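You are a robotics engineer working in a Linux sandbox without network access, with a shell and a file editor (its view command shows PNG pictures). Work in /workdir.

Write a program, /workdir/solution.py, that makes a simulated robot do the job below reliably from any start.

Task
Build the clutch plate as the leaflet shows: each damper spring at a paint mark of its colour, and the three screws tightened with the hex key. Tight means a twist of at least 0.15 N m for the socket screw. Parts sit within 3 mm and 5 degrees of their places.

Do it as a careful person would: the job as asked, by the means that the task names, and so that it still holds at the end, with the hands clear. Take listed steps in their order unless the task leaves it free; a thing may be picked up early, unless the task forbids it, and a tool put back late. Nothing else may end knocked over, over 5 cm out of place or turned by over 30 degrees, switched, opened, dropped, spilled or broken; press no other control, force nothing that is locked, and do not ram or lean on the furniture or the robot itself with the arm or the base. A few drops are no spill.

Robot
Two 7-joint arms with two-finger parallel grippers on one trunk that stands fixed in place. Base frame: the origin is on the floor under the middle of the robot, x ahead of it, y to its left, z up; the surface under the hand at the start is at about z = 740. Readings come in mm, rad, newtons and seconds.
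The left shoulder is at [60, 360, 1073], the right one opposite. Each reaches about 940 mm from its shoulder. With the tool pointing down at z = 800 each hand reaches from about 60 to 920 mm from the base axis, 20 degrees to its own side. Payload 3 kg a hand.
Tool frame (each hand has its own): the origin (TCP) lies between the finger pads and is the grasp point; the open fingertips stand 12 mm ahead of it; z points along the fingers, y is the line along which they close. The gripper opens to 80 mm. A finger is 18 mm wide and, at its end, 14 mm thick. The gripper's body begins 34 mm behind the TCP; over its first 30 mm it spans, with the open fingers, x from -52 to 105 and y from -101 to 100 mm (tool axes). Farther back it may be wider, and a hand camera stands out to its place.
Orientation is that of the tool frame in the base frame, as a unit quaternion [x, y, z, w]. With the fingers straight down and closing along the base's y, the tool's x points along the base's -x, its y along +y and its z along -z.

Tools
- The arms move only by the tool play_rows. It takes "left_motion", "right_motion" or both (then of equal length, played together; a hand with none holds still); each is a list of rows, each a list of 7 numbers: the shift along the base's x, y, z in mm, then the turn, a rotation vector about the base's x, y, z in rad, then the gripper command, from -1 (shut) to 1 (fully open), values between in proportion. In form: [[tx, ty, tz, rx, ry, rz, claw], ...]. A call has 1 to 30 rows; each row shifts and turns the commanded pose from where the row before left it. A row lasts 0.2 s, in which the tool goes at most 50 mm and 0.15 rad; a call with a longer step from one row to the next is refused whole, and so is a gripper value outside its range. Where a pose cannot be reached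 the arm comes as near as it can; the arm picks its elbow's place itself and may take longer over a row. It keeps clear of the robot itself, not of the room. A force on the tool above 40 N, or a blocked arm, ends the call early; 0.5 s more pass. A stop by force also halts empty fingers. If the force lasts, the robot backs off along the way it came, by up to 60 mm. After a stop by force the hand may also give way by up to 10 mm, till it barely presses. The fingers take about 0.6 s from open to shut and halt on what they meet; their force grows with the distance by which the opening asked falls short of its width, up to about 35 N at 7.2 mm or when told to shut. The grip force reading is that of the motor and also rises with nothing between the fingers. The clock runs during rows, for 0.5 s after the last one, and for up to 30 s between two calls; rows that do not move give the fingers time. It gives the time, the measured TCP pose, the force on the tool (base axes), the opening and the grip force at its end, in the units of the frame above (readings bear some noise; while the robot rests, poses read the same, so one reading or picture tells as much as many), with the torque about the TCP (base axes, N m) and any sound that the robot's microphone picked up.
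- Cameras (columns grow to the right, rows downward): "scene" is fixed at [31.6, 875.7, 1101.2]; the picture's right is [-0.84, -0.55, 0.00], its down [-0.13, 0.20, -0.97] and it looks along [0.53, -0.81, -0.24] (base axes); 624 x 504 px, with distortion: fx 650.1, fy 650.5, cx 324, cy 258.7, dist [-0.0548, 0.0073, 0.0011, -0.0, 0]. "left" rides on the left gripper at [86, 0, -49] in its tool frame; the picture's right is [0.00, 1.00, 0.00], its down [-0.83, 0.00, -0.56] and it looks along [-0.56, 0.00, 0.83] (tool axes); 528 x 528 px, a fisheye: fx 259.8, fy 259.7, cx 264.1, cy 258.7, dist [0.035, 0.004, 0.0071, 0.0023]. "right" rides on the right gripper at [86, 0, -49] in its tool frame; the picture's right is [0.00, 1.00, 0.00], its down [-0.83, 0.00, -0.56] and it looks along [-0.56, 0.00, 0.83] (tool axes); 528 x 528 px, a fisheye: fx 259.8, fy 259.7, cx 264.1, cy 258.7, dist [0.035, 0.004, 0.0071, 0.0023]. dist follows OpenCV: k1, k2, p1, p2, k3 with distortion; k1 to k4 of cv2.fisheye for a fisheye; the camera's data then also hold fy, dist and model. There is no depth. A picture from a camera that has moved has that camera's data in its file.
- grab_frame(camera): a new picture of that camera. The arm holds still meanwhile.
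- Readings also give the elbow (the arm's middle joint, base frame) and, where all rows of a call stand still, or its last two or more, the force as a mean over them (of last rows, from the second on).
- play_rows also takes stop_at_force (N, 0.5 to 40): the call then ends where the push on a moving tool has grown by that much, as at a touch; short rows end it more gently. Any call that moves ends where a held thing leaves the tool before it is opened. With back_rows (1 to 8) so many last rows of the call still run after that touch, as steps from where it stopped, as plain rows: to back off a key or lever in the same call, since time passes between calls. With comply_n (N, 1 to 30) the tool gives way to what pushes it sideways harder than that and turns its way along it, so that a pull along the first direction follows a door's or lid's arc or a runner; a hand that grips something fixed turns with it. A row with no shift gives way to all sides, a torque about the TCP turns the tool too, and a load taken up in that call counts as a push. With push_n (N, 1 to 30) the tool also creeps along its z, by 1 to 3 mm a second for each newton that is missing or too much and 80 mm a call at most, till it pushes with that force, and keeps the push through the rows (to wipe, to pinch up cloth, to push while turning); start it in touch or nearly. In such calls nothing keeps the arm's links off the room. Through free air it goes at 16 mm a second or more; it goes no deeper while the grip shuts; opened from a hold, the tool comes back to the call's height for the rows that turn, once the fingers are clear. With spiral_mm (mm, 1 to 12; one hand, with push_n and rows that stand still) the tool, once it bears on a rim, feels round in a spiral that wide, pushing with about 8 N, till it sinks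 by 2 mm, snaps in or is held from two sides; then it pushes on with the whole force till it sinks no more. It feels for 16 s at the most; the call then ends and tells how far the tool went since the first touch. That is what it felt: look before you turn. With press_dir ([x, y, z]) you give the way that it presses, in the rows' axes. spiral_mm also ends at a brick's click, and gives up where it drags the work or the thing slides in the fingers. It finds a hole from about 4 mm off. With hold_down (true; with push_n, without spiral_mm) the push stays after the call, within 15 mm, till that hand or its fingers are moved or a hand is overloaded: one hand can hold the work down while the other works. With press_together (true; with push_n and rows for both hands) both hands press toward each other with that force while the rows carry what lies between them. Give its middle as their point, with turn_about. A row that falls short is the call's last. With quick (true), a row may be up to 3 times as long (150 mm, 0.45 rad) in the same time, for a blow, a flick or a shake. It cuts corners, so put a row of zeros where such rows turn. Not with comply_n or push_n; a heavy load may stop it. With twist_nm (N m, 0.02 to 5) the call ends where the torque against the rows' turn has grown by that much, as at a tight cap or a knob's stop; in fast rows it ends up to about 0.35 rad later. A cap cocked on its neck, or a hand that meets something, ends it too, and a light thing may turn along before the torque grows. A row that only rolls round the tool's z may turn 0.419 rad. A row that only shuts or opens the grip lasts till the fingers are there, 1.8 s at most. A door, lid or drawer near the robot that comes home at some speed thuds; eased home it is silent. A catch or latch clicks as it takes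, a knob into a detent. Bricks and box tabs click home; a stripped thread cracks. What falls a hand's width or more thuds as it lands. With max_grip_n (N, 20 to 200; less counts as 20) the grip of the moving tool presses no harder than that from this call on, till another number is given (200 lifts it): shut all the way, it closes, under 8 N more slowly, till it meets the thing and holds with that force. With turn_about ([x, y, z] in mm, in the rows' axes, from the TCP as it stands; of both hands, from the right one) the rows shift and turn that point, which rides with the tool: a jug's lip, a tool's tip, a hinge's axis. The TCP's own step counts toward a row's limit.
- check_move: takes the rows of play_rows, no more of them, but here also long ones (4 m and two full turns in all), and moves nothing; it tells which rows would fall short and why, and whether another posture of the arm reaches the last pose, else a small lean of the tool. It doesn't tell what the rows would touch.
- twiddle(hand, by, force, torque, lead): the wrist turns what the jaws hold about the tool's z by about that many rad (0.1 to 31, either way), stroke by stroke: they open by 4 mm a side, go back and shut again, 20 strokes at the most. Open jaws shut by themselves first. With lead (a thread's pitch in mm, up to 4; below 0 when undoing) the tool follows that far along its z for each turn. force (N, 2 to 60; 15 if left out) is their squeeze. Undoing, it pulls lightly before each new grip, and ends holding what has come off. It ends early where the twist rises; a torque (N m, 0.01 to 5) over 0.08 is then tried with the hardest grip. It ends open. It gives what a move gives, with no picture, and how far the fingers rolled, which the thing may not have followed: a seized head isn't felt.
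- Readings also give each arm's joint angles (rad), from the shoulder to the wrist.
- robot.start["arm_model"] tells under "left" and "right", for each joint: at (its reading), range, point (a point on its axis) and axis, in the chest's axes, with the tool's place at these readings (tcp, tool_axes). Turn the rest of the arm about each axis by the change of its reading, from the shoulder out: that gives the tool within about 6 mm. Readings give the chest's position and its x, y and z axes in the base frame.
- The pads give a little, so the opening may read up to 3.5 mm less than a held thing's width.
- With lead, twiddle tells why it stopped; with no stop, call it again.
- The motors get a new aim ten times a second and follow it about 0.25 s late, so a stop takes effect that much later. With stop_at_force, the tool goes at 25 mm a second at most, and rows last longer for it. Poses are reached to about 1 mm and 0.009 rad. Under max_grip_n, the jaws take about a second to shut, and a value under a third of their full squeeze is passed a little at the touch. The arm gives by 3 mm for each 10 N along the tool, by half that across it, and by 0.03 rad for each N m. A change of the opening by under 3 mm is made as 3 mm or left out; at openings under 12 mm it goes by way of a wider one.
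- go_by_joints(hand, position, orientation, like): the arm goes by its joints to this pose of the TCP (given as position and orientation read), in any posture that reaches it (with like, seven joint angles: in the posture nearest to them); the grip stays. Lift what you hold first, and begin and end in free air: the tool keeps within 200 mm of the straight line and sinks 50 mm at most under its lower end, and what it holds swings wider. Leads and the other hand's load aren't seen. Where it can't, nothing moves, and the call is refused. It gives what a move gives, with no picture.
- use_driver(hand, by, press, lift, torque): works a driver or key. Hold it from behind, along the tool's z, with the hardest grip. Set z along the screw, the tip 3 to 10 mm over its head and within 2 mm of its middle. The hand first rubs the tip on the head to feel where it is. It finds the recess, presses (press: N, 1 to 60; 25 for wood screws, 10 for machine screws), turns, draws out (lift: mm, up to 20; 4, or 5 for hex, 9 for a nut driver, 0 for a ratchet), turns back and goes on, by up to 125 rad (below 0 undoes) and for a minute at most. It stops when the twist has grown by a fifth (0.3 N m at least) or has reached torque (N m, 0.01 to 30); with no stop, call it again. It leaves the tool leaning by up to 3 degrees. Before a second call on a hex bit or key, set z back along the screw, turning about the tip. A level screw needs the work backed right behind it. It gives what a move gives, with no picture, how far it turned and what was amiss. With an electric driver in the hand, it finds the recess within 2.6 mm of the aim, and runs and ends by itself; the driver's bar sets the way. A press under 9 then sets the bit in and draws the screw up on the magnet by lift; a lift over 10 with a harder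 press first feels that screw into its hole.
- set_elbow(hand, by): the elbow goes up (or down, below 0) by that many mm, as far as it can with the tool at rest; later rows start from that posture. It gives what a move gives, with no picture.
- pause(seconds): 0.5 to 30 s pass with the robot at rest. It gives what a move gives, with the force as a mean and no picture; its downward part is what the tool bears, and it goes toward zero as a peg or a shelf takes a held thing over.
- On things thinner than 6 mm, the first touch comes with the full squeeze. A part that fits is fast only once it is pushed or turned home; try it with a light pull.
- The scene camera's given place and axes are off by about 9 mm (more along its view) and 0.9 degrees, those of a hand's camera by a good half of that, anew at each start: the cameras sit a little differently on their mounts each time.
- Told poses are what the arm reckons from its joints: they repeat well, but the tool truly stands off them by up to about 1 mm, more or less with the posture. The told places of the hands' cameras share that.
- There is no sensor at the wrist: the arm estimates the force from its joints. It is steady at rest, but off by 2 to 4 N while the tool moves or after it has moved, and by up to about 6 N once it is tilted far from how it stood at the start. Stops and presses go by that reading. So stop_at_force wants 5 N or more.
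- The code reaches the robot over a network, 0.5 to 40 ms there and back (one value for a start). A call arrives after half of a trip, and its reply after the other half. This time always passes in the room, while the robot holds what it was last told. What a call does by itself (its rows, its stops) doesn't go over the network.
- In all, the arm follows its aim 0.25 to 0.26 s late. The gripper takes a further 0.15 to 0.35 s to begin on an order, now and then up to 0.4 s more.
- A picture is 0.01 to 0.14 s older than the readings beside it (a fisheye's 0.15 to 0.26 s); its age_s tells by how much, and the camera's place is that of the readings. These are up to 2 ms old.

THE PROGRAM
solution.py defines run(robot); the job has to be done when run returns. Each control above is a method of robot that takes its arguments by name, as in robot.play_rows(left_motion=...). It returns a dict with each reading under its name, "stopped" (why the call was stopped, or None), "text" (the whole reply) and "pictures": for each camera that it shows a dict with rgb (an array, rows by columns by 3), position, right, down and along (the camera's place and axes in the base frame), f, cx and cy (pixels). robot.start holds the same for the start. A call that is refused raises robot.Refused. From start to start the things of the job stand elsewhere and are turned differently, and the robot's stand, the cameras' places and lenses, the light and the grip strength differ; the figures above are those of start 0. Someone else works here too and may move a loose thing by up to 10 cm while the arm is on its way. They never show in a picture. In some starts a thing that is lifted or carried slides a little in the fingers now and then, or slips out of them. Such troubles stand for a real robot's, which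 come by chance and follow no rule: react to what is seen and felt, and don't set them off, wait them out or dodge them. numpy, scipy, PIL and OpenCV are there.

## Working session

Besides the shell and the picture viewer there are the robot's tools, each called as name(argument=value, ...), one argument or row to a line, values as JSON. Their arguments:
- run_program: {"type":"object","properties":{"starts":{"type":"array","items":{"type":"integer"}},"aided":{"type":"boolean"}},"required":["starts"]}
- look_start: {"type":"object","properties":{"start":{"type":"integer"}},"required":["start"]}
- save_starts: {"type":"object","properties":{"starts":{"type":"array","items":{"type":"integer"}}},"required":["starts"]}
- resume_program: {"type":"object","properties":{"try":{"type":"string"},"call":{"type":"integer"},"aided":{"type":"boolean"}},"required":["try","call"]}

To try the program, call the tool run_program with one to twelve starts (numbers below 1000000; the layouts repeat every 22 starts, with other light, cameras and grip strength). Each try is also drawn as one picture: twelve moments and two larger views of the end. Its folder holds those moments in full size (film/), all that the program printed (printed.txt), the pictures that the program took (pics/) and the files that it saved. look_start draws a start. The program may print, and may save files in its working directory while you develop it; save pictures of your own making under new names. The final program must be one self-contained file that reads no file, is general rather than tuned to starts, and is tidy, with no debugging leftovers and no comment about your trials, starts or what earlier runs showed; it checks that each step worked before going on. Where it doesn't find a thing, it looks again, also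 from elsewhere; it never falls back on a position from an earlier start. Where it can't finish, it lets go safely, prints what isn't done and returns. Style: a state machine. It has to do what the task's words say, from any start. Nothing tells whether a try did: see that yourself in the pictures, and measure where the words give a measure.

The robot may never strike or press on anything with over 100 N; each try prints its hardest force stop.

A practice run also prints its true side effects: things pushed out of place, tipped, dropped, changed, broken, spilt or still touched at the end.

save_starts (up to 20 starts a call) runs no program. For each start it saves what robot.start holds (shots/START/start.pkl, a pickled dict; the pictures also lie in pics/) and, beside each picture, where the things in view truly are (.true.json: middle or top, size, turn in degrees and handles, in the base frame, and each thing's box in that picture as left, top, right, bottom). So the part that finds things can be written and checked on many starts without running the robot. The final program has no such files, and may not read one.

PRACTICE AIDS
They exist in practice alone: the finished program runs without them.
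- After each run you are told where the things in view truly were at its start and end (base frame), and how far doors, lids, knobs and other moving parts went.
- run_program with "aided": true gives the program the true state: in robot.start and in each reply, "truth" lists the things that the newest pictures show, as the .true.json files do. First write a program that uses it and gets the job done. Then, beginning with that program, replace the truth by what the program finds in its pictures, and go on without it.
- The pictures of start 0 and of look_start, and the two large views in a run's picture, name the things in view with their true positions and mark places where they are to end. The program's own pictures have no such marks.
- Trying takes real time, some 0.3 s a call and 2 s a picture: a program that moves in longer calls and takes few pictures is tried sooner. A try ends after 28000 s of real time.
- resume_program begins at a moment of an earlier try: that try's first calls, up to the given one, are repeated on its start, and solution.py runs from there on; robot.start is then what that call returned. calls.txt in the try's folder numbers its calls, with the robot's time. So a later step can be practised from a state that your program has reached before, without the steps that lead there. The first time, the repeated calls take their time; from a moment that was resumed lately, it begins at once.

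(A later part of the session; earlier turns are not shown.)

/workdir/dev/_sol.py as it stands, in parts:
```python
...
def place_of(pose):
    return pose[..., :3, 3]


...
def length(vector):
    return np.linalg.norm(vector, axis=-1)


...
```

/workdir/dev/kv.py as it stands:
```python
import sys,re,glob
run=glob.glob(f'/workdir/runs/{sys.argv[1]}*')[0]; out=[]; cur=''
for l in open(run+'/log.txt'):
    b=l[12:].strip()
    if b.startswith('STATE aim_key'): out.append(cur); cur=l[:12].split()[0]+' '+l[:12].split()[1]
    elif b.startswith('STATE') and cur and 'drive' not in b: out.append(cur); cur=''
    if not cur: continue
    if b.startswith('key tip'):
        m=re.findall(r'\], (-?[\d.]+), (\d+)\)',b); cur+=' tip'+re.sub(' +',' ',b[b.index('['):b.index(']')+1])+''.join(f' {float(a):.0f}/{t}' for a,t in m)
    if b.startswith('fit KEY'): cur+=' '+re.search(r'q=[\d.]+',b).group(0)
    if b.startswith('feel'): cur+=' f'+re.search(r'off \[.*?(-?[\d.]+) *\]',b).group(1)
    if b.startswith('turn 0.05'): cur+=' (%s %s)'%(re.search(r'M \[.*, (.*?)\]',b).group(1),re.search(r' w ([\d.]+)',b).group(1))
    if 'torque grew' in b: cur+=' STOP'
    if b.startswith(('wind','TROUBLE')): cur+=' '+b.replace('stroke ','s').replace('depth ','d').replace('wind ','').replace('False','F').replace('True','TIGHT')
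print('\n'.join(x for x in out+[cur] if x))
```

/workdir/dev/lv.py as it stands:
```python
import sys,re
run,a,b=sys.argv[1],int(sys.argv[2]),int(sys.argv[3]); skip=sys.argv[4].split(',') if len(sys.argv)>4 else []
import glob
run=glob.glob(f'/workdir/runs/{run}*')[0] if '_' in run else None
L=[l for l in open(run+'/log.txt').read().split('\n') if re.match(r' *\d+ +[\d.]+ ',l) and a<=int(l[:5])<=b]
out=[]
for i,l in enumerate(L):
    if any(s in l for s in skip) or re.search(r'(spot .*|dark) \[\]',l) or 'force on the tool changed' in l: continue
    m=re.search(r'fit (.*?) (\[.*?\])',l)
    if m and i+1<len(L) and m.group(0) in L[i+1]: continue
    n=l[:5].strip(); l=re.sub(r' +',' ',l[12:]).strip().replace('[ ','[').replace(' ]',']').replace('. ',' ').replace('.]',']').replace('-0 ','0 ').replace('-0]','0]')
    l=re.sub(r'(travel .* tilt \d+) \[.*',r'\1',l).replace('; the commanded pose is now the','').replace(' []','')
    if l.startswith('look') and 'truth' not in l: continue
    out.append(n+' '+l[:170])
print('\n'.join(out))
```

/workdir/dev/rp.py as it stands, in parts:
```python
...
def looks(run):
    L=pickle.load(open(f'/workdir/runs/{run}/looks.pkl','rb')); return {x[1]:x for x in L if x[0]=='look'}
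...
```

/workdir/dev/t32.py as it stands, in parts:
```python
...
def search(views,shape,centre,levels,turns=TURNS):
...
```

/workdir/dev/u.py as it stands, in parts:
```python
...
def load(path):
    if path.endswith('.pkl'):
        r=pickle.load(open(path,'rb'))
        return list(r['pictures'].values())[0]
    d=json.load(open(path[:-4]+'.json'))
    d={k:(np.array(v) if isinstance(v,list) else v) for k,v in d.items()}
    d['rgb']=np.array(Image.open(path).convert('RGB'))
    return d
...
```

```bash
cd /workdir/dev; for s in 88 91 107 109; do echo == $s; python3 kv.py 021_start$s; done; cat t56.py; cat t52.py; cat rp.py
```

```text
== 88
854 1158.0 f10.4 q=0.82 tip[ -1.5 0.4 108.2] -170/0 153/0 -173/0 180/0 f0.9 F d5.5 s4.9 F d6.5 s4.9
871 1190.5 f9.6 q=0.91 tip[ -1.1 0.8 107.8] -170/0 -117/0 -173/0 180/1 f5.6 F d0.6 s4.9 f4.4
887 1214.9 f9.8 q=0.89 tip[ -1.5 0.6 107.6] -170/0 -119/0 -173/0 180/0 f4.7 F d5.2 s4.9 STOP STOP TIGHT d6.6 s4.9
904 1239.8 f8.1 q=0.38 q=0.89 tip[ -3.3 10.1 105.5] -170/0 99/0 -173/0 -170/5 f4.2 F d5.6 s4.7 F d6.7 s4.7
920 1270.9 f9.3 q=0.43 q=0.91 tip[ -2.6 16.9 104.6] -170/0 99/0 -42/0 -170/4 f4. F d5.8 s4.9 STOP TIGHT d6.3 s4.9
937 1304.0 f9.3 q=0.89 tip[ -4.9 18. 104.3] -170/0 99/0 143/0 -180/0 f5.1 F d0.8 s4.7 f4.2
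952 1326.4 f9.5 q=0.91 tip[ -5.1 18.5 104.2] -170/0 99/0 143/0 -180/1 f5.1 F d0.9 s4.7 f4.1
967 1345.7 f9.4 q=0.97 tip[ -5. 18.5 104.2] -175/0 99/0 143/0 180/1 f5. F d0.8 s4.7 f4.2
982 1364.4 f9.3 q=0.95 tip[ -5. 18.9 104.1] -175/0 99/0 143/0 180/1 f5.2 F d0.7 s4.7 f4.3
997 1382.8 f9.5 q=0.90 tip[ -4.8 19.5 104. ] -175/0 99/0 143/0 180/1 f5.2 F d0.6 s4.7 f4.4
1012 1401.3 f9.7 q=0.93 tip[ -4.6 20.1 103.9] -178/0 99/0 143/0 180/1 f5.2 F d0.8 s4.7 f3.5
1027 1420.2 f9.5 q=0.92 tip[ -4.5 21.6 103.6] -178/0 99/0 143/0 -180/1 f5. F d1.6 s4.7 f3.4
1042 1439.0 f9.7 q=0.83 tip[ -5. 21.9 103.4] 168/0 99/0 143/0 -180/1 f4.9 F d1.7 s4.7 f3.3
1057 1457.8 f9.5 q=0.84 tip[ -5.5 22.1 103.4] 166/0 99/0 143/0 -180/1 f4.1 F d5.4 s4.7 F d6.2 s4.7
1073 1483.6 f9.8 q=0.90 tip[ -6.4 22.6 103.2] -52/0 99/0 143/0 -180/0 f5.5 F d0.5 s4.7 f4.5
1089 1508.7 f9.7 q=0.92 tip[ -7. 22.6 103.1] -69/0 99/0 143/0 -180/1 f4.3 F d5.4 s4.7 STOP STOP TIGHT d6.1 s4.7
== 91
876 1198.9 f13.3 q=0.86 tip[ -1.1 20.6 109.8] 48/0 -67/0 -16/0 170/1 f4.9 F d0.8 s4.7 f4.
892 1223.7 f10.1 q=0.89 tip[ -1.4 20.9 109.8] 48/0 -67/0 -16/0 170/1 f5. F d0.4 s4.7 f4.
907 1243.6 f9.8 q=0.76 tip[ -1.4 21.3 109.5] 47/0 -67/0 -16/0 170/1 f5.2 F d0.3 s4.7 f3.3
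922 1262.3 f10. q=0.93 tip[ -1.3 21. 109.7] 47/0 -67/0 -16/0 170/1 f5.2 F d0.6 s4.7 f4.4
937 1281.0 f10. q=0.90 tip[ -1.3 20.9 109.7] 47/0 -67/0 -16/0 170/1 f4.8 F d2.0 s4.7 f2.9
952 1299.2 f10. q=0.89 tip[ -1.4 21.4 109.6] 52/0 -67/0 -16/0 170/1 f4.8 F d1.5 s4.7 f3.1
967 1318.3 f9.9 q=0.89 tip[ -1.6 21.7 109.5] 52/0 -67/0 -16/0 170/1 f4.3 F d2.1 s4.7 f2.9
982 1336.9 f9.9 q=0.85 tip[ -1.8 22.2 109.3] 51/0 -67/0 -16/0 170/1 f4.8 F d1.9 s4.7 f3.1
997 1355.6 f9.9 q=0.93 tip[ -2. 21.8 109.3] 51/0 -67/0 -16/0 170/0 f4.9 F d0.8 s4.7 f4.1
1012 1374.1 f10.2 q=0.92 tip[ -1.2 21. 109.7] 51/0 -67/0 -16/0 170/1 f3.9 F d1.0 s4.7 f3.1
1027 1393.2 f10.1 q=0.90 tip[ -1.5 21. 109.8] 56/0 -67/0 -16/0 170/1 f4.8 F d1.1 s4.7 f3.8
1042 1411.8 f9.8 q=0.86 tip[ -1.5 21.2 109.6] 56/0 -67/0 -16/0 170/1 f5.2 F d0.8 s4.7 f4.2
1057 1430.4 f10. q=0.87 tip[ -1.5 21.4 109.6] 56/0 -67/0 -16/0 170/1 f5. F d0.9 s4.7 f4.
1072 1449.2 f10.1 q=0.92 tip[ -1.4 21. 109.7] 56/0 -67/0 -16/0 170/1 f5.1 F d0.8 s4.7 f4.2
1087 1467.9 f10. q=0.86 tip[ -1.3 20.9 109.7] 56/0 -67/0 -16/0 170/1 f5. F d-0.2 s4.7 f3.
1102 1486.9 f9.8 q=0.88 tip[ -1.3 20.9 109.5] 56/0 -67/0 -16/0 170/1 f5. F d1.0 s4.7 f4.
1117 1505.7 f10.3 q=0.82 tip[ -1.6 21.4 109.7] 56/0 -67/0 -16/0 170/1 f4.9 F d0.9 s4.7 f4.
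1132 1524.4 f9.8 q=0.82 tip[ -1.6 21.5 109.5] 56/0 -67/0 -16/0 170/1 f5. F d1.2 s4.7 f3.
1147 1543.1 f10.1 q=0.92 tip[ -2.1 22.1 109.5] 56/0 -67/0 -16/0 170/1 f4.7 F d0.9 s4.7 f2.5
1162 1561.9 f9.8 q=0.90 tip[ -2.1 22.5 109.2] 56/0 -67/0 -16/0 170/1 f4.8 F d-0.0 s4.7 f3.
1177 1580.7 TROUBLE the screw does not get tight
== 107
706 954.3 f10. q=0.81 tip[ -1.4 0.6 108.1] 60/0 -173/0 -57/0 -180/1 f6.1 F d4.7 s4.9 F d5.4 s4.9
723 988.3 f10.4 q=0.79 tip[ -1.8 0.3 108.5] -175/0 -173/0 -57/0 -180/0 f5.9 F d0.2 s4.9 f4.8
739 1013.3 f9.9 q=0.88 tip[ -1.3 0.6 108.4] -176/0 -173/0 -57/0 -180/1 f5.9 F d3.7 s4.9 f-0. F d5.7 s4.9
756 1040.0 f10.8 q=0.20 q=0.81 tip[ -2. 8.3 108.9] -62/0 -173/0 -57/0 -180/4 f6.3 STOP F d4.3 s4.9 STOP TIGHT d3.9 s4.9
773 1068.4 f11. q=0.91 tip[ -2.6 10. 109.7] -108/0 -173/0 -57/0 -180/1 f5.5 F d1.3 s4.7 f3.7
788 1088.0 f10. q=0.97 tip[ -3.3 10.4 109.7] -108/0 165/0 -57/0 -180/0 f5.2 F d2.1 s4.7 f0.5 F d4.8 s4.7
805 1114.5 f10.5 q=0.22 q=0.86 tip[ -4. 17.6 109.3] -108/0 -52/0 -57/0 -180/4 f5.8 F d4.1 s4.7 STOP STOP F d4.6 s4.7
824 1152.4 f9.9 q=0.90 tip[ -5.2 17.8 109.1] -108/0 73/0 -57/0 -180/0 f4.6 STOP TIGHT d2.9 s4.7
840 1176.5 f10.3 q=0.87 tip[ -6.3 17.3 109.5] -108/0 61/0 -57/0 -179/0 f5.7 F d5.4 s4.7 STOP STOP F d6.0 s4.7
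859 1207.5 f10. q=0.84 tip[ -7.2 17.6 109.4] -108/0 61/0 68/0 -179/0 f4.8 F d4.2 s4.7 STOP STOP TIGHT d5.1 s4.7
== 109
737 1000.2 f10.1 q=0.95 tip[ -0.9 0.4 107.8] -153/0 19/0 -155/0 180/0 f5.9 F d1.6 s4.7 f0. F d5.6 s4.7
755 1033.3 f9.9 q=0.87 tip[ -2.7 -0.1 107.7] -153/0 -172/0 -155/0 180/1 f5.3 F d2.8 s4.7 f0.4 STOP STOP TIGHT d5.7 s4.7
774 1063.3 f9.1 q=0.84 tip[ -3.5 -0.4 106.8] -153/0 94/0 -155/0 170/0 f5.8 F d0.2 s4.5 f4.7
789 1082.6 f9.6 q=0.81 tip[ -3.2 0. 106.4] -153/0 94/0 -155/0 170/0 f1.3 F d5.1 s4.5 F d5.7 s4.5
805 1107.8 f10.2 q=0.75 tip[ -3.6 0.1 106.6] -153/0 94/0 -52/0 170/0 f4.7 F d3.1 s4.5 f1.8 STOP STOP TIGHT d3.6 s4.5
824 1136.7 f9.7 q=0.84 tip[ -3.7 0.3 106.3] -153/0 94/0 -143/0 -180/0 f1.2 F d5.1 s4.5 F d5.7 s4.5
840 1163.4 f9.9 q=0.90 tip[ -4.1 0.3 106.3] -42/0 94/0 -143/0 -180/0 f4.7 STOP TIGHT d2.3 s4.5
from st import *
for run in ('021_start91','021_start88','021_start107','021_start109'):
    L=pickle.load(open(f'/workdir/runs/{run}/looks.pkl','rb')); K=looks(run); prev=None
    print(run)
    for n,x in K.items():
        F=[f for f in L if f[0]=='fit' and f[2]==[n]]
        sc=[f for f in F if f[1]=='SCREW_HEAD']; sh=[f for f in F if f[1]=='KEY_SHAFT']
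        if not(sc and sh): continue
        tool,disc,held=x[3],x[6],x[7][1]
        told=carry(tool@held,-KEY_LENGTH*Z); axis=(tool@held)[:3,2]
        s0=sc[-1][3]; bes=min((place_of(spun(s0,a,place_of(disc))) for a in(-.28,.28)),key=lambda p:length((p-told)[:2]))
        T=min((t for t in x[8] if t['name']=='socket screw'),key=lambda t:length(t['centre']-place_of(s0)))
        k=[t for t in x[8] if t['name']=='long hex key'][0]
        seen=carry(sh[-1][4],-KEY_LENGTH*X); mid=carry(sh[-1][4],-50*X)
        print(n,'tip-cmd',(told-bes)[:2],'z%.1f'%told[2],'tilt',(axis[:2]*1000).round(),'screw-true',place_of(sc[-1][4])-T['centre'],'key-true',mid-k['centre'])
from st import *
import json,time
from multiprocessing import Pool
def one(s):
    j=job_at('020_start80',135)
    T=None
    for f in glob.glob(f'/workdir/shots/{s}/pics/*.true.json'):
        d=json.load(open(f)); d=d if isinstance(d,list) else d.get('things',d)
        for t in d:
            if t['name']=='lined clutch disc': T=t
            if t['name']=='long hex key' and T is None: T=dict(centre=np.array(t['centre'])+[144,350,0])
    if T is None: return f'{s} not seen'
    disc=frame((*T['centre'][:2],778.3)); a=j.arms['right']; j.arm=a
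    j.room.disc=a.disc=disc
    steps=leaflet([RED_SPRING,YELLOW_SPRING]*3)
    j.room.built=[Part(p.kind,disc@p.pose) for p in steps[:11]]
    j.untightened=[shifted(p.pose,-6*Z) for p in steps[11:14]]
    j.room.built+=[Part(SCREW,disc@p) for p in j.untightened]
    j.todo=steps[14:]; key=Part(KEY,disc@KEY_IN_STAND); j.room.loose=[key]
    t0=time.time(); g=j.grasp(key); t1=time.time()-t0
    if g is NO_CHOICE: return f'{s} NO GRASP'
    j.room.loose=[]
    a.load=Part(KEY,inverse(g.hold.pose),g.hold); a.opening=0; a.width=15
    def go(p):
        st,en,f,l=a.route(p); a.goal=p; q,k=a.postures(p); a.joints=q[k.argmin()]; return round(en[2,3]-p[2,3])
    a.goal=shifted(g.pose,45*Z); q,k=a.postures(a.goal); a.joints=q[k.argmin()]
    out=f"{s} C{place_of(disc)[:2]} cost {g.cost:.1f} slant {np.degrees(slant_of(g.pose)):.0f} t{t1:.0f}"
    for u in j.untightened:
        screw=disc@u
        for rep in range(2):
            try:
                start,ang=a.stroke(key_on(screw,a.load),j.room.heights(4)); yaw=bearing((start@a.load.pose)[:3,0])
                touch=j.touch_beside(screw,yaw)
                up=go(shifted(touch,22*Z))
                if rep: out+=f" | {ang:.1f} turn {turn_between(touch,start):.1f} up {up}"
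                a.goal=shifted(spun(start,-ang,place_of(screw)),9*Z); q,k=a.postures(a.goal); a.joints=q[k.argmin()]
            except Trouble as e: out+=f" | {e}"
    try: go(shifted(j.release(a.load).pose,55*Z))
    except Exception as e: out+=f' back {e}'
    return out
with Pool(2) as p:
    for r in p.map(one,range(22)): print(r)
from lib import *
from u import load
def looks(run):
    L=pickle.load(open(f'/workdir/runs/{run}/looks.pkl','rb')); return {x[1]:x for x in L if x[0]=='look'}
def view(run,n,cache={}):
    if run not in cache: cache[run]=looks(run)
    _,n,side,tool,mount,gain,disc,ld,truth=cache[run][n]
    v=View(load(sorted((f for f in glob.glob(f'/workdir/runs/{run}/pics/*.png') if not f.split('/')[-1].startswith('000')),key=lambda f:int(f.split('/')[-1].split('_')[0]))[sorted(cache[run]).index(n)]),tool@mount,gain); v.tool,v.disc,v.load,v.truth,v.side=tool,disc,ld,truth,side
    return v
def small(im,w): return cv2.resize(im,(w,w*im.shape[0]//im.shape[1]),interpolation=cv2.INTER_AREA)
def film(run,i=-1): return np.array(__import__('PIL.Image').Image.open(sorted(glob.glob(f'/workdir/runs/{run}/film/*'))[i]).convert('RGB'))
```

```bash
cd /workdir; ls runs/008_start0; cat runs/008_start0/printed.txt | cut -c1-600 | tail -40; grep -n "use_driver" runs/008_start0/calls.txt | cut -c1-400
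```

```text
calls.txt
film
film.png
k0.pkl
k1.pkl
k2.pkl
k3.pkl
k4.pkl
k5.pkl
k6.pkl
k7.pkl
k8.pkl
k9.pkl
pics
printed.txt
solution.py
True
joints right [ 404.3 -158.3  850. ] [ 0.2 -0.6 -0.3] [0.    0.    0.003] [0.569, 0.042, -0.038, 2.731, 0.005, 0.367, 0.175] [141.8, -310.8, 1385.1] None
grip right 26 26.5 0.0 None [0.6, 1.7, -1.8]
fine right [ 404.3 -158.3  790. ] [[-0.5, 0.4], [0.3, -0.4], [0.3, -0.4], [-0.3, 0.5], [-0.3, 0.5]] [-0.1  0.6  0. ] [0.    0.    0.003]
k0 [([359.0, -36.0, 750.0], 148.0, 180, [740.0, 760.0]), ([405.0, -158.0, 763.0], -90.0, 0, [753.0, 773.0]), ([357.0, -198.0, 750.0], -165.0, 180, [740.0, 760.0])]
right [ 404.3 -158.3  778.5] [-0.3  0.3  0.7] [0.    0.    0.003] None [-1.3, 0.1, 0.4]
grip right 0 12.1 34.9 None [-1.3, 0.2, -0.1]
right [ 404.3 -158.3  794.5] [-0.1  0.3  0.4] [0.    0.    0.003] None [-2.2, 0.4, -2.6]
right [ 404.3 -158.3  854.5] [-0.5  0.5  0.1] [0.    0.    0.003] None [-2.0, 0.5, -2.2]
k1 [([359.0, -36.0, 750.0], 148.0, 180, [740.0, 760.0]), ([405.0, -158.0, 840.0], -90.0, 0, [830.0, 850.0]), ([357.0, -198.0, 750.0], -165.0, 180, [740.0, 760.0])]
joints right [476.2  69.6 870. ] [ 0.3 -0.1 -0.3] [0.    0.    0.003] [0.768, 0.429, 0.033, 2.04, -0.023, 0.672, 0.466] [206.8, -213.9, 1326.0] None
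fine right [476.2  69.6 825. ] [[-0.3, -0.4], [0.2, 0.0]] [-0.2  0.  -0.1] [0.    0.    0.003]
k2 [([359.0, -36.0, 750.0], 148.0, 180, [740.0, 760.0]), ([477.0, 70.0, 810.0], -90.0, 0, [800.0, 820.0]), ([357.0, -198.0, 750.0], -165.0, 180, [740.0, 760.0])]
right [476.2  69.6 813. ] [-0.5  0.2  2.4] [0.    0.    0.003] stopped in row 8 (right hand): the force on the tool changed by as much as was asked; the commanded pose now lies on the row's line, as far along as the tool got [-1.5, 1.5, -0.9]
k3 [([359.0, -36.0, 750.0], 148.0, 180, [740.0, 760.0]), ([477.0, 70.0, 800.0], -88.0, 0, [790.0, 810.0]), ([357.0, -198.0, 750.0], -165.0, 180, [740.0, 760.0])]
[475.7, 69.8, 815.4]
twiddle ['clock: 344.0', 'right_position: [476.5, 70.1, 815.1]', 'right_orientation: [-0.157, 0.988, 0.002, -0.002]', 'right_ft_force: [-1.0, 1.1, -1.9]', 'right_mean force: [-0.96, 1.16, -1.8]', 'right_moment: [-0.06, 0.08, -0.12]', 'right_width: 20.7', 'right_gripper_force: 0.0', 'hardest press of base, trunk or arm so far: 172 N', 'stops so far: 2, the hardest at 40 N', 'fingers rolled: 6.301', 'strokes: 4'] ['stopped', 'text', 'clock', 'hardest press of base, trunk or arm so far', 'stops so far', 'fingers rolled', 'strokes', 'truth', 'pictures']
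k4 [([359.0, -36.0, 750.0], 148.0, 180, [740.0, 760.0]), ([477.0, 70.0, 799.0], -81.0, 0, [789.0, 809.0]), ([357.0, -198.0, 750.0], -165.0, 180, [740.0, 760.0])]
grip right 26 25.8 0.0 None [-0.9, 1.1, -1.7]
right [476.5  70.1 865.1] [ 0.1 -0.3 -0.4] [-0.002 -0.     0.   ] None [-1.4, 1.0, -2.0]
k5 [([359.0, -36.0, 750.0], 148.0, 180, [740.0, 760.0]), ([477.0, 70.0, 799.0], -81.0, 0, [789.0, 809.0]), ([357.0, -198.0, 750.0], -165.0, 180, [740.0, 760.0])]
joints right [ 402.3 -280.3  930. ] [-0.2  0.  -0.4] [ 0.003 -0.     0.003] [0.244, -0.347, -0.017, 2.859, -0.005, 0.63, -1.342] [31.0, -369.0, 1397.9] None
grip right 40 39.8 0.0 None [0.0, 0.0, -1.6]
fine right [ 402.3 -280.3  890. ] [[0.5, 0.4], [-0.4, -0.2], [-0.4, -0.1], [-0.4, -0.1], [-0.4, -0.1]] [-0.4 -0.6  0. ] [ 0.003 -0.     0.003]
k6 [([403.0, -280.0, 810.0], -86.0, 0, [752.0, 868.0])]
right [ 402.3 -280.3  860. ] [-0.1 -0.4 -0.2] [ 0.003 -0.     0.003] None [-1.2, 1.3, -0.6]
grip right 0 15.0 35.2 None [-1.1, 1.3, -0.6]
right [ 402.3 -280.3  910. ] [-0.7 -0.3  0. ] [ 0.003 -0.     0.003] None [-1.1, 1.0, -1.5]
right [ 402.3 -280.3  970. ] [-1.  -0.5 -0.2] [ 0.003 -0.     0.003] None [-1.7, 0.7, -1.6]
k7 [([402.0, -280.0, 920.0], -90.0, 0, [862.0, 978.0])]
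joints right [476.2  69.6 970. ] [-0.   0.3 -0.4] [-0.002  0.002 -0.002] [0.775, 0.264, 0.03, 1.995, -0.01, 0.885, 0.81] [174.0, -244.9, 1357.1] None
fine right [476.2  69.6 926. ] [[0.2, 0.0]] [-0.2  0.   0. ] [-0.002  0.002 -0.002]
k8 [([359.0, -36.0, 750.0], 148.0, 180, [740.0, 760.0]), ([477.0, 70.0, 799.0], -81.0, 0, [789.0, 809.0]), ([357.0, -198.0, 750.0], -165.0, 180, [740.0, 760.0])]
use_driver ['clock: 423.6', 'right_position: [475.7, 68.4, 914.7]', 'right_orientation: [0.418, 0.908, 0.0, 0.001]', 'right_ft_force: [-0.1, 1.1, -1.3]', 'right_moment: [-0.23, -0.09, -0.23]', 'right_width: 14.6', 'right_gripper_force: 35.3', 'hardest press of base, trunk or arm so far: 172 N', 'stops so far: 2, the hardest at 40 N', 'turned: 4.032'] ['stopped', 'text', 'clock', 'hardest press of base, trunk or arm so far', 'stops so far', 'turned', 'truth', 'pictures']
k9 [([359.0, -36.0, 750.0], 148.0, 180, [740.0, 760.0]), ([477.0, 70.0, 797.0], -136.0, 0, [787.0, 807.0]), ([357.0, -198.0, 750.0], -165.0, 180, [740.0, 760.0])]
281:281 423.6 s use_driver
```

```bash
cd /workdir; grep -n -B8 -A6 "use_driver" runs/008_start0/solution.py | cut -c1-220; tail -5 runs/008_start0/calls.txt; ls runs/020_start80; grep -c . runs/020_start80/calls.txt; grep STATE runs/020_start80/log.txt | head -30; nproc; free -g
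```

```text
110-    P=CR+[-70,0]
111-    a.jk(h,[*P,870],D(20)); a.fine(h,[*P,825],D(20)); a.truth(h,'screw','k2')
112-    a.dz(h,-12,step=1.5,stop_at_force=6); a.truth(h,'screw','k3'); print(a.last['right_position'])
113-    a.call(h,'twiddle',hand=h,by=6.3,force=15,lead=1.25); a.claw[h]=a.last['right_width']/40-1; a.truth(h,'screw','k4')
114-    a.grip(h,26); a.dz(h,50,step=20); a.truth(h,'screw','k5')
115-    a.jk(h,[402.3,-280.3,930],D(90)); a.grip(h,40); a.fine(h,[402.3,-280.3,890],D(90)); a.truth(h,'key','k6')
116-    a.go(h,[402.3,-280.3,860],step=10); a.grip(h,0); a.dz(h,50,step=8); a.dz(h,60,step=30); a.truth(h,'key','k7')
117-    a.jk(h,[*P,970],D(0)); a.fine(h,[*P,812+108+6],D(0)); a.truth(h,'screw','k8')
118:    a.call(h,'use_driver',hand=h,by=80,press=10,lift=5,torque=0.5); a.truth(h,'screw','k9')
278 367.5 s go_by_joints
279 369.0 s play_rows
280 369.0 s grab_frame
281 423.6 s use_driver
282 423.6 s grab_frame
calls.txt
film
film.png
log.txt
looks.pkl
pics
printed.txt
solution.py
states.pkl
205
   0    0.0 STATE find_disc  0
   0    0.0 STATE calibrate  0
  26   34.7 STATE next_step cover 3
  26   34.7 STATE find cover 3
  32   41.2 STATE pick cover 3
  42   53.1 STATE place cover 3
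  51   65.7 STATE check cover 3
  59   73.4 STATE next_step screw 2
  59   73.4 STATE find screw 2
  71   85.7 STATE pick screw 2
  82   95.7 STATE place screw 2
  91  105.4 STATE run_down screw 2
 128  176.1 STATE run_down screw 2
 135  182.8 STATE next_step hex key 1
 135  182.8 STATE find hex key 1
 138  187.2 STATE pick hex key 1
 149  197.3 STATE aim_key hex key 1
 160  215.1 STATE drive hex key 1
 165  228.9 STATE aim_key hex key 1
 176  246.8 STATE drive hex key 1
 192  265.9 STATE place hex key 1
 201  279.2 STATE check hex key 1
 204  281.9 STATE next_step  0
 204  281.9 STATE finish  0
2
               total        used        free      shared  buff/cache   available
Mem:               3           0           3           0           0           3
Swap:              0           0           0
```

```bash
cd /workdir/dev; time python3 t52.py
```

```text
0 C[547.  70.] cost 3.1 slant 0 t4 | 4.9 turn 0.0 up 35 | 4.7 turn 0.0 up 15 | 4.7 turn 0.0 up 15
1 C[447. -80.] cost 9.0 slant 16 t5 | 4.5 turn 0.0 up 35 | 3.5 turn 0.0 up 15 | 2.6 turn 0.3 up 15
2 C[747. -30.] cost 6.8 slant 10 t5 | 1.6 turn 0.0 up 15 | 4.7 turn 0.0 up 35 | 4.4 turn 0.0 up 15
3 C[497.  70.] cost 5.4 slant 10 t7 | 4.7 turn 0.0 up 35 | 4.7 turn 0.0 up 55 | 4.7 turn 0.0 up 55
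4 C[497.  70.] cost 5.4 slant 10 t6 | 4.7 turn 0.0 up 35 | 4.7 turn 0.0 up 55 | 4.7 turn 0.0 up 55
5 C[547.  70.] cost 3.1 slant 0 t4 | 4.9 turn 0.0 up 35 | 4.7 turn 0.0 up 15 | 4.7 turn 0.0 up 15
6 C[697. -80.] cost 2.8 slant 0 t4 | 4.7 turn 0.0 up 35 | 4.7 turn 0.0 up 15 | 4.7 turn 0.0 up 35
7 C[497.  70.] cost 5.4 slant 10 t7 | 4.7 turn 0.0 up 35 | 4.7 turn 0.0 up 55 | 4.7 turn 0.0 up 55
8 C[497.  20.] cost 5.5 slant 10 t6 | 4.7 turn 0.0 up 35 | 4.5 turn 0.0 up 15 | 4.7 turn 0.0 up 35
9 C[497. -80.] cost 6.0 slant 10 t8 | 4.9 turn 0.0 up 15 | 2.8 turn 0.0 up 15 | 4.7 turn 0.0 up 15
10 C[497. -80.] cost 6.0 slant 10 t6 | 4.9 turn 0.0 up 15 | 2.8 turn 0.0 up 15 | 4.7 turn 0.0 up 15
11 C[597.  20.] cost 3.4 slant 0 t4 | 4.7 turn 0.0 up 35 | 4.7 turn 0.0 up 35 | 4.7 turn 0.0 up 35
12 C[497.  70.] cost 5.4 slant 10 t6 | 4.7 turn 0.0 up 35 | 4.7 turn 0.0 up 55 | 4.7 turn 0.0 up 55
13 C[447. -80.] cost 9.0 slant 16 t5 | 4.5 turn 0.0 up 35 | 3.5 turn 0.0 up 15 | 2.6 turn 0.3 up 15
14 C[547. -30.] cost 3.2 slant 0 t4 | 4.7 turn 0.0 up 15 | 4.5 turn 0.0 up 15 | 4.7 turn 0.0 up 35
15 C[497.  20.] cost 5.5 slant 10 t7 | 4.7 turn 0.0 up 35 | 4.5 turn 0.0 up 15 | 4.7 turn 0.0 up 35
16 C[547.  20.] cost 3.2 slant 0 t4 | 4.7 turn 0.0 up 35 | 4.5 turn 0.0 up 15 | 4.9 turn 0.0 up 35
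17 C[547.  70.] cost 3.1 slant 0 t4 | 4.9 turn 0.0 up 35 | 4.7 turn 0.0 up 15 | 4.7 turn 0.0 up 15
18 C[597.  20.] cost 3.4 slant 0 t4 | 4.7 turn 0.0 up 35 | 4.7 turn 0.0 up 35 | 4.7 turn 0.0 up 35
19 C[547.  20.] cost 3.2 slant 0 t3 | 4.7 turn 0.0 up 35 | 4.5 turn 0.0 up 15 | 4.9 turn 0.0 up 35
20 C[547. -30.] cost 3.2 slant 0 t4 | 4.7 turn 0.0 up 15 | 4.5 turn 0.0 up 15 | 4.7 turn 0.0 up 35
21 C[547. -30.] cost 3.2 slant 0 t4 | 4.7 turn 0.0 up 15 | 4.5 turn 0.0 up 15 | 4.7 turn 0.0 up 35
real	1m11.611s
user	2m3.925s
sys	0m0.757s
```

```bash
cd /workdir/dev; grep -n "TROUBLE\|MISSED" ../runs/021_start97/log.txt | cut -c1-110 | head -30; python3 lv.py 021_start97 470 560 "fit,grip,spot" | cut -c1-150 | head -70
```

```text
412: 327  393.7 TROUBLE the right arm was stopped on its way
582: 484  628.7 TROUBLE the right arm did not get to its place
599: 499  663.7 TROUBLE the right arm did not get to its place
627: 523  708.0 TROUBLE the right arm was stopped on its way
782: 675  960.3   MISSED the screw is not where it was seen
808: 704  993.5   MISSED what was sighted is no screw
818: 714 1006.5   MISSED what was sighted is no screw
819: 714 1006.5 TROUBLE no screw is within reach
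831: 729 1025.0   MISSED what was sighted is no screw
841: 739 1038.5   MISSED what was sighted is no screw
849: 746 1049.1   MISSED the screw is not where it was seen
866: 762 1068.5 TROUBLE no screw is within reach
878: 777 1084.5   MISSED what was sighted is no screw
888: 787 1098.3   MISSED what was sighted is no screw
896: 794 1110.0   MISSED the screw is not where it was seen
912: 809 1128.1   MISSED the screw is not where it was seen
917: 813 1134.0 TROUBLE no screw is within reach
929: 828 1150.3   MISSED what was sighted is no screw
947: 844 1171.7   MISSED what was sighted is no screw
948: 844 1171.7 TROUBLE what was sighted is no screw
960: 859 1191.7   MISSED what was sighted is no screw
970: 869 1205.2   MISSED what was sighted is no screw
978: 876 1216.4   MISSED the screw is not where it was seen
994: 891 1233.6   MISSED the screw is not where it was seen
999: 895 1240.6 TROUBLE no screw is within reach
1011: 910 1257.5   MISSED what was sighted is no screw
1021: 920 1271.0   MISSED what was sighted is no screw
1029: 927 1282.4   MISSED the screw is not where it was seen
1046: 943 1302.7 TROUBLE no screw is within reach
1058: 958 1319.4   MISSED what was sighted is no screw
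471 travel right [361.5 -283.7 853.6] yaw 0 tilt 0
473 dark [(0.77, [303.0, -285.0]), (0.75, [297.0, -333.0])]
475 travel right [371.2 -249.9 803.6] yaw 90 tilt 0
478 travel right [369.6 -241 803.6] yaw -30 tilt 0
480 aim screw [302.6 -282.1 746.7] axis [-60.5 1.1] cost 25.7 hold 66 0.6 slant 0 truth [([303.0, -282.0, 746.0], 89)]
480 STATE pick screw 3
484 ! play_rows None ['right hand out of reach, approached as far as the arm can: row 5 (row 5: joint 4 at its end (1 is at the shoulder); short by 10
484 TROUBLE the right arm did not get to its place
484 STATE recover screw 3
486 STATE find screw 3
487 travel right [358.5 -283.7 853.6] yaw 0 tilt 0
489 dark [(0.76, [297.0, -333.0]), (0.75, [303.0, -285.0])]
491 travel right [371.2 -249.9 803.6] yaw 90 tilt 0
494 travel right [369.6 -241 803.6] yaw -30 tilt 0
496 aim screw [302.6 -282 746.7] axis [-61 1.1] cost 25.8 hold 66 0.6 slant 0 truth [([303.0, -282.0, 746.0], 89)]
496 STATE pick screw 3
499 ! play_rows None ['right hand out of reach, approached as far as the arm can: row 3 (row 3: joint 4, 7 at its end (1 is at the shoulder); short by
499 TROUBLE the right arm did not get to its place
499 STATE recover screw 3
501 STATE find screw 3
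502 travel right [358.5 -283.7 853.6] yaw 0 tilt 0
504 dark [(0.76, [297.0, -333.0]), (0.75, [303.0, -285.0])]
505 travel right [371.2 -249.9 803.6] yaw 90 tilt 0
508 travel right [369.6 -241 803.6] yaw -30 tilt 0
510 aim screw [302.5 -282.4 746.7] axis [-60 1.1] cost 26.9 hold 66 3.1 slant 17 truth [([303.0, -282.0, 746.0], 89)]
510 STATE pick screw 3
513 travel right [306.3 -282.2 788.2] yaw 10 tilt 17
515 aim screw [302.4 -282.4 746.7] axis [-59.8 1.1] cost 26.8 hold 66 3.1 slant 17 truth [([303.0, -282.0, 746.0], 89)]
517 feel [306.3 -282.2 756.2] off [-0.3 0.1 -0.4] F [1.8, 0.7, 1.9] w 28.1
521 look right [305.9 -282.3 786] w 20.5 truth-load [0.7 0.4 0.1] y-149.0 t90
521 STATE place screw 3
523 ! play_rows stopped in row 6 (right hand): the held thing left the tool
523 TROUBLE the right arm was stopped on its way
523 STATE recover screw 3
524 ! pause None ['heard: thud']
525 STATE find screw 3
526 travel right [393.6 -226.8 1005.6] yaw 0 tilt 0
528 dark [(0.72, [299.0, -329.0]), (0.61, [251.0, -185.0])]
530 travel right [346.9 -338 842.3] yaw 0 tilt 11
532 dark [(0.73, [297.0, -336.0])]
535 travel right [330.6 -275.9 804.9] yaw 120 tilt 11
540 travel right [325.4 -271 792.3] yaw 0 tilt 11
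542 aim screw [298.1 -336.3 746.7] axis [112.9 1.1] cost 28.9 hold 66 2.5 slant 9 truth [([298.0, -336.0, 746.0], 89)]
542 STATE pick screw 3
546 travel right [294 -333.8 787.3] yaw -20 tilt 9
548 aim screw [298 -336.4 746.7] axis [113.3 1.1] cost 28.9 hold 66 2.5 slant 9 truth [([298.0, -336.0, 746.0], 89)]
550 feel [294 -333.9 755.3] off [-0.1 -0.5 -0.8] F [0.8, -0.5, 0.1] w 28.1
554 look right [293.8 -334 785.1] w 14.1 truth-load [2.3 -2.5 -0.3] y42.0 t84
554 STATE place screw 3
558 travel right [523.5 126.2 780.9] yaw 47 tilt 6
560 look right [523.6 126.9 780.7] w 14.1 truth-load [3.4 0.1 -0.5] y105.0 t87
```

```bash
cd /workdir/dev; python3 lv.py 021_start97 660 716 "grip,spot" | cut -c1-170 | head -50; tail -12 ../runs/021_start97/printed.txt | cut -c1-700; python3 - <<'E'
from st import *
K=looks('021_start97')
for n,x in K.items():
    if n in (528,532) or 668<n<715: print(n,[(t['centre'].round().tolist() if hasattr(t['centre'],'round') else t['centre'],t['tilt']) for t in x[8] if t['name']=='socket screw'])
E
```

```text
660 STATE run_down screw 3
664 travel right [532.1 -140.5 830.3] yaw -73 tilt 0
665 feel [532.1 -140.5 812.3] off [0 -0.1 4.1] F [0.9, 0.4, 2.0] w 0.0
666 pat -1.9
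669 fit SCREW_HEAD [669] q=0.84 [532 -140.1 794.4] d [0 0.3 0] deg [0 0 0]
669 STATE next_step screw 2
669 STATE find screw 2
670 travel right [452.4 -318 1005.6] yaw 0 tilt 0
672 dark [(0.69, [556.0, -116.0]), (0.65, [278.0, -261.0])]
673 travel right [577.5 -150.4 917.6] yaw 0 tilt 0
675 MISSED the screw is not where it was seen
676 travel right [568 -397 1005.6] yaw 60 tilt 0
679 travel right [402.2 -458 993.6] yaw 0 tilt 0
681 dark [(0.66, [258.0, -344.0])]
682 travel right [502.7 -78.1 1033.6] yaw 0 tilt 0
684 dark [(0.58, [536.0, -18.0])]
685 travel right [402.5 -178 1005.6] yaw 0 tilt 0
687 dark [(0.79, [563.0, 3.0]), (0.59, [254.0, -156.0]), (0.55, [563.0, -136.0])]
688 travel right [400 -360 1370] yaw 0 tilt 0
689 travel left [456 115.5 991.6] yaw 0 tilt 0
691 dark [(0.62, [556.0, -42.0]), (0.6, [319.0, 35.0])]
692 travel left [400 470 1250] yaw 0 tilt 0
693 travel right [372.9 32.9 853.6] yaw 0 tilt 0
695 dark [(0.58, [316.0, 28.0])]
697 travel right [351.4 -40.1 803.6] yaw 0 tilt 0
702 travel right [351.4 99.9 803.6] yaw 0 tilt 0
704 fit screw [695, 699, 704] q=0.19 [318 27.2 745.2] d [-0.1 0 -1.2] deg [0 5.5 2.1]
704 MISSED what was sighted is no screw
705 travel right [400 -360 1370] yaw 0 tilt 0
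706 travel left [374.5 23.5 839.6] yaw 0 tilt 0
708 dark [(0.56, [316.0, 28.0])]
709 travel left [312 -55.8 789.6] yaw -30 tilt 0
712 travel left [354.5 93.5 789.6] yaw 0 tilt 0
714 fit screw [708, 711, 714] q=0.35 [316.4 32.3 747.6] d [-0.1 -0.5 0.1] deg [0 -1.7 3.2]
714 MISSED what was sighted is no screw
714 TROUBLE no screw is within reach
714 STATE recover screw 2
716 STATE find screw 2
Not in place: screw, hex key. Screws put in but not tightened: 2
t=1516 real=5049 ['327:the right arm was stopped on its way', '484:the right arm did not get to its place', '499:the right arm did not get to its place', '523:the right arm was stopped on its way', '714:no screw is within reach', '762:no screw is within reach']
528 [([170.0, -25.0, 56.0], 180), ([532.0, -19.0, 793.0], 0), ([298.0, -336.0, 746.0], 89)]
532 [([170.0, -25.0, 56.0], 180), ([532.0, -19.0, 793.0], 0), ([298.0, -336.0, 746.0], 89)]
669 [([170.0, -25.0, 56.0], 180), ([532.0, -19.0, 793.0], 0), ([532.0, -141.0, 794.0], 0)]
672 [([170.0, -25.0, 56.0], 180), ([532.0, -19.0, 793.0], 0), ([532.0, -141.0, 794.0], 0)]
675 [([170.0, -25.0, 56.0], 180), ([532.0, -19.0, 793.0], 0), ([532.0, -141.0, 794.0], 0)]
678 [([170.0, -25.0, 56.0], 180), ([532.0, -19.0, 793.0], 0), ([532.0, -141.0, 794.0], 0)]
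681 [([170.0, -25.0, 56.0], 180), ([532.0, -19.0, 793.0], 0), ([532.0, -141.0, 794.0], 0)]
684 []
687 [([170.0, -25.0, 56.0], 180), ([532.0, -19.0, 793.0], 0), ([532.0, -141.0, 794.0], 0)]
691 [([170.0, -25.0, 56.0], 180), ([532.0, -19.0, 793.0], 0), ([532.0, -141.0, 794.0], 0)]
695 [([170.0, -25.0, 56.0], 180), ([532.0, -19.0, 793.0], 0), ([532.0, -141.0, 794.0], 0)]
699 [([170.0, -25.0, 56.0], 180), ([532.0, -19.0, 793.0], 0), ([532.0, -141.0, 794.0], 0)]
704 [([170.0, -25.0, 56.0], 180), ([532.0, -19.0, 793.0], 0), ([532.0, -141.0, 794.0], 0)]
708 [([170.0, -25.0, 56.0], 180), ([532.0, -19.0, 793.0], 0), ([532.0, -141.0, 794.0], 0)]
711 [([170.0, -25.0, 56.0], 180), ([532.0, -19.0, 793.0], 0), ([532.0, -141.0, 794.0], 0)]
714 [([170.0, -25.0, 56.0], 180), ([532.0, -19.0, 793.0], 0), ([532.0, -141.0, 794.0], 0)]
```

```bash
cd /workdir/dev; cat > drops.py <<'E'
from st import *
import re,sys
for run in sorted(glob.glob('/workdir/runs/0%s*'%sys.argv[1])):
    name=run.split('/')[-1]
    if not os.path.exists(run+'/states.pkl'): continue
    d=pickle.load(open(run+'/states.pkl','rb')); K=looks(name)
    for l in open(run+'/log.txt'):
        if 'left the tool' in l or 'no longer rightly' in l:
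            n=int(l[:5]); s=d[max(k for k in d if k!='start' and k<=n)]
            side=s['side']; ld=s['arms'][side][5]
            if not ld: print(name,n,'no load',l[12:80]); continue
            kind=ld[0][0]; P=np.array(s['reply'][side+'_position']); w=ld[0][2][3]
            prev=[x for k,x in K.items() if k<=n][-1]; after=[x for k,x in K.items() if k>n][:2]
            T0=[t for t in prev[8] if t['name'].split()[-1]==kind.split()[-1]]
            new=[]
            for x in after:
                new+=[(np.round(t['centre']).tolist(),t['tilt']) for t in x[8] if t['name'].split()[-1]==kind.split()[-1] and all(length(np.array(t['centre'])-u['centre'])>3 for u in T0)]
            print(name[4:],n,kind,'w',w,'C',place_of(s['room'][0])[:2].round(),'from',place_of(prev[3]).round(),'at',P.round(),'->',new[:1],re.search(r'row \d+',l) and re.search(r'row \d+',l).group(0))
E
sed -i '1a import os' drops.py; python3 drops.py 21; python3 drops.py 17; python3 drops.py 16;  python3 drops.py 15
```

```text
start107 111 red spring w 34.5 C [547.  20.] from [493. 321. 807.] at [543. 217. 885.] -> [([533.0, 232.0, 762.0], 93)] row 5
start88 399 cover w 51.9 C [547.  70.] from [ 611. -267.  798.] at [ 611. -266.  851.] -> [([612.0, -266.0, 759.0], 0)] row 4
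start90 138 red spring w 34.5 C [747. -30.] from [684. 171. 806.] at [684. 171. 879.] -> [([695.0, 123.0, 762.0], 139)] row 4
start91 139 red spring w 34.5 C [497.  69.] from [413. 440. 810.] at [411. 440. 803.] -> [([428.0, 443.0, 762.0], 13)] row 2
start91 718 screw w 12.2 C [497.  71.] from [ 460. -224.  800.] at [ 459. -223.  842.] -> [([449.0, -245.0, 758.0], 75)] row 3
start94 108 red spring w 34.5 C [697. -80.] from [708. 404. 797.] at [708. 404. 797.] -> [([718.0, 403.0, 750.0], 102)] row 2
start97 327 preload ring w 57.1 C [497. -80.] from [ 423. -345.  801.] at [498. -80. 860.] -> [([497.0, -80.0, 791.0], 0)] None
start97 523 screw w 14 C [497. -80.] from [ 306. -282.  786.] at [ 368. -229.  872.] -> [([170.0, -25.0, 56.0], 180)] row 6
start99 175 red spring w 34.5 C [596.  20.] from [532. 354. 807.] at [549. 308. 840.] -> [([523.0, 319.0, 762.0], 129)] row 4
start99 261 yellow spring w 34.5 C [596.  20.] from [468. 396. 807.] at [594. 141. 842.] -> [([583.0, 166.0, 762.0], 79)] row 13
start85 725 hex key w 15.2 C [547.  20.] from [576. -48. 927.] at [574. -43. 892.] -> [([578.0, -27.0, 800.0], 76)] row 15
start85 766 hex key w 15.2 C [547.  20.] from [586. -37. 932.] at [586. -37. 932.] -> [] None
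start45 347 preload ring w 57.1 C [447. -79.] from [ 374. -344.  802.] at [ 373. -344.  799.] -> [] row 2
start45 410 cover w 51.9 C [447. -79.] from [ 506. -338.  799.] at [ 507. -338.  858.] -> [([507.0, -338.0, 759.0], 0)] row 3
start45 435 cover w 51.9 C [447. -79.] from [ 507. -337.  799.] at [ 507. -336.  860.] -> [([508.0, -337.0, 759.0], 0)] row 3
start45 534 cover w 51.9 C [447. -79.] from [406. 211. 802.] at [434. 150. 865.] -> [([429.0, 168.0, 761.0], 1)] None
start58 99 hub w 43 C [547. -30.] from [589. 155. 808.] at [589. 154. 868.] -> [([600.0, 157.0, 768.0], 0)] row 3
start58 124 hub w 43 C [547. -30.] from [600. 157. 809.] at [600. 156. 862.] -> [([604.0, 156.0, 768.0], 0)] row 3
start58 149 hub w 43 C [547. -30.] from [604. 157. 810.] at [604. 156. 858.] -> [([607.0, 156.0, 768.0], 0)] row 3
start58 174 hub w 43 C [547. -30.] from [607. 156. 810.] at [608. 156. 863.] -> [([612.0, 156.0, 768.0], 0)] row 3
start58 199 hub w 43 C [547. -30.] from [611. 156. 809.] at [612. 155. 863.] -> [([616.0, 155.0, 768.0], 0)] row 3
start58 224 hub w 43 C [547. -30.] from [617. 156. 808.] at [616. 155. 864.] -> [] row 3
start63 253 red spring w 34.5 C [547.  21.] from [469. 441. 800.] at [530. 221. 838.] -> [([577.0, 238.0, 762.0], 66)] None
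start63 428 friction washer w 57.1 C [547.  20.] from [ 474. -320.  801.] at [557. -57. 863.] -> [([557.0, -61.0, 789.0], 14)] None
```

```bash
cd /workdir/dev; grep -n "TROUBLE\|MISSED" ../runs/021_start102/log.txt | cut -c1-110 | head -12; awk '$1>=520 && $1<=600' ../runs/021_start102/log.txt | grep -v "fit \|grip \|spot\|dark\|look " | cut -c1-330 | head -40
```

```text
650: 545  692.9 TROUBLE the right arm did not get to its place
668: 563  723.3 TROUBLE the right arm did not get to its place
673: 566  727.2 TROUBLE the right arm did not get to its place
691: 584  757.1 TROUBLE the right arm did not get to its place
710: 602  786.2 TROUBLE the right arm did not get to its place
728: 620  815.9 TROUBLE the right arm did not get to its place
747: 638  845.1 TROUBLE the right arm did not get to its place
766: 656  874.6 TROUBLE the right arm did not get to its place
785: 674  903.5 TROUBLE the right arm did not get to its place
803: 692  933.3 TROUBLE the right arm did not get to its place
 520  651.8 STATE run_down screw 3
 524  657.2   travel right [582.4 -90.4 830.3] yaw -68 tilt 0 [ 0.5  0.5 -0.   2.1  0.   0.6  1.6]
 525  659.3    ! play_rows stopped in row 6 (right hand): the force on the tool changed by as much as was asked; the  []
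 525  659.3   feel [582.4 -90.4 812.3] off [ 0.4 -0.2  4. ] F [0.3, 0.3, 0.7] w 0.0
 526  660.2   pat -2.0
 529  662.4 STATE next_step screw 2
 529  662.4 STATE find screw 2
 530  667.9   travel right [ 394.2 -272.7  847.4] yaw 60 tilt 0 [ 0.2 -0.1  0.   2.9  0.   0.3 -0.8]
 534  672.3   travel right [ 412.  -259.4  797.4] yaw 120 tilt 0 [ 0.3  0.2  0.   2.8 -0.   0.2 -1.8]
 539  679.4   travel right [ 374.2 -220.1  847.4] yaw 0 tilt 0 [ 0.4 -0.1  0.   2.9  0.   0.3  0.4]
 541  680.4   aim screw [ 367.9 -321.4  751.2] axis [-166.1  -35.9] cost 29.6 hold 66 2.6 slant 9 truth [([368.0, -321.0, 750.0], 125)]
 541  680.4 STATE pick screw 2
 545  692.9    ! play_rows None ['right hand out of reach, approached as far as the arm can: row 4 (row 4: joint 4, 7 at its end (1 is at the shoulder); short by 20.0 mm and 0.0 rad)']
 545  692.9 TROUBLE the right arm did not get to its place
 545  692.9 STATE recover screw 2
 547  695.6 STATE find screw 2
 548  700.9   travel right [ 394.2 -278.7  847.4] yaw 60 tilt 0 [ 0.2 -0.1  0.   2.9  0.   0.3 -0.8]
 552  705.4   travel right [ 412.  -259.4  797.4] yaw 120 tilt 0 [ 0.3  0.2 -0.   2.8  0.   0.2 -1.8]
 557  712.4   travel right [ 374.2 -220.1  847.4] yaw 0 tilt 0 [ 0.4 -0.1  0.   2.9  0.   0.3  0.4]
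 559  713.5   aim screw [ 367.8 -321.4  751.2] axis [-163.1  -35.3] cost 33.1 hold 66 6.9 slant 9 truth [([368.0, -321.0, 750.0], 125)]
 559  713.5 STATE pick screw 2
 561  716.4 REFUSED go_by_joints it found no way there; nothing moved
 563  723.3    ! play_rows stopped in row 2 (right hand): the arm was blocked (arm near the robot's body); the comman ["right hand out of reach, approached as far as the arm can: row 2 (row 2: the arm would meet the robot's body; short by 8.0 mm and 0.0 rad)"]
 563  723.3 TROUBLE the right arm did not get to its place
 563  723.3 STATE recover screw 2
 565  725.6    ! play_rows None ["right hand out of reach, approached as far as the arm can: row 1 (row 1: the arm would meet the robot's body; short by 6.0 mm and 0.0 rad)"]
 565  725.6 STATE find screw 2
 566  727.2    ! play_rows None ["right hand out of reach, approached as far as the arm can: row 1 (row 1: the arm would meet the robot's body; short by 19.0 mm and 0.0 rad)"]
 566  727.2 TROUBLE the right arm did not get to its place
 566  727.2 STATE recover screw 2
 568  729.5    ! play_rows None ["right hand out of reach, approached as far as the arm can: row 1 (row 1: the arm would meet the robot's body; short by 10.0 mm and 0.0 rad)"]
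 568  729.5 STATE find screw 2
 570  733.4   travel right [ 368.  -270.8  847.4] yaw 90 tilt 0 [ 0.3 -0.1  0.   3.   0.   0.3 -1.3]
 574  737.3   travel right [ 412.  -260.9  797.4] yaw 120 tilt 0 [ 0.3  0.2 -0.   2.8  0.   0.2 -1.9]
 579  744.3   travel right [ 374.2 -221.6  847.4] yaw 0 tilt 0 [ 0.4 -0.1  0.   2.9 -0.   0.3  0.4]
 581  745.3   aim screw [ 367.9 -321.4  751.2] axis [-163.3  -35.4] cost 33.6 hold 66 2.7 slant 9 truth [([368.0, -321.0, 750.0], 125)]
 581  745.3 STATE pick screw 2
 584  757.1    ! play_rows None ['right hand out of reach, approached as far as the arm can: row 4 (row 4: joint 4, 7 at its end (1 is at the shoulder); short by 20.0 mm and 0.0 rad)']
 584  757.1 TROUBLE the right arm did not get to its place
 584  757.1 STATE recover screw 2
```

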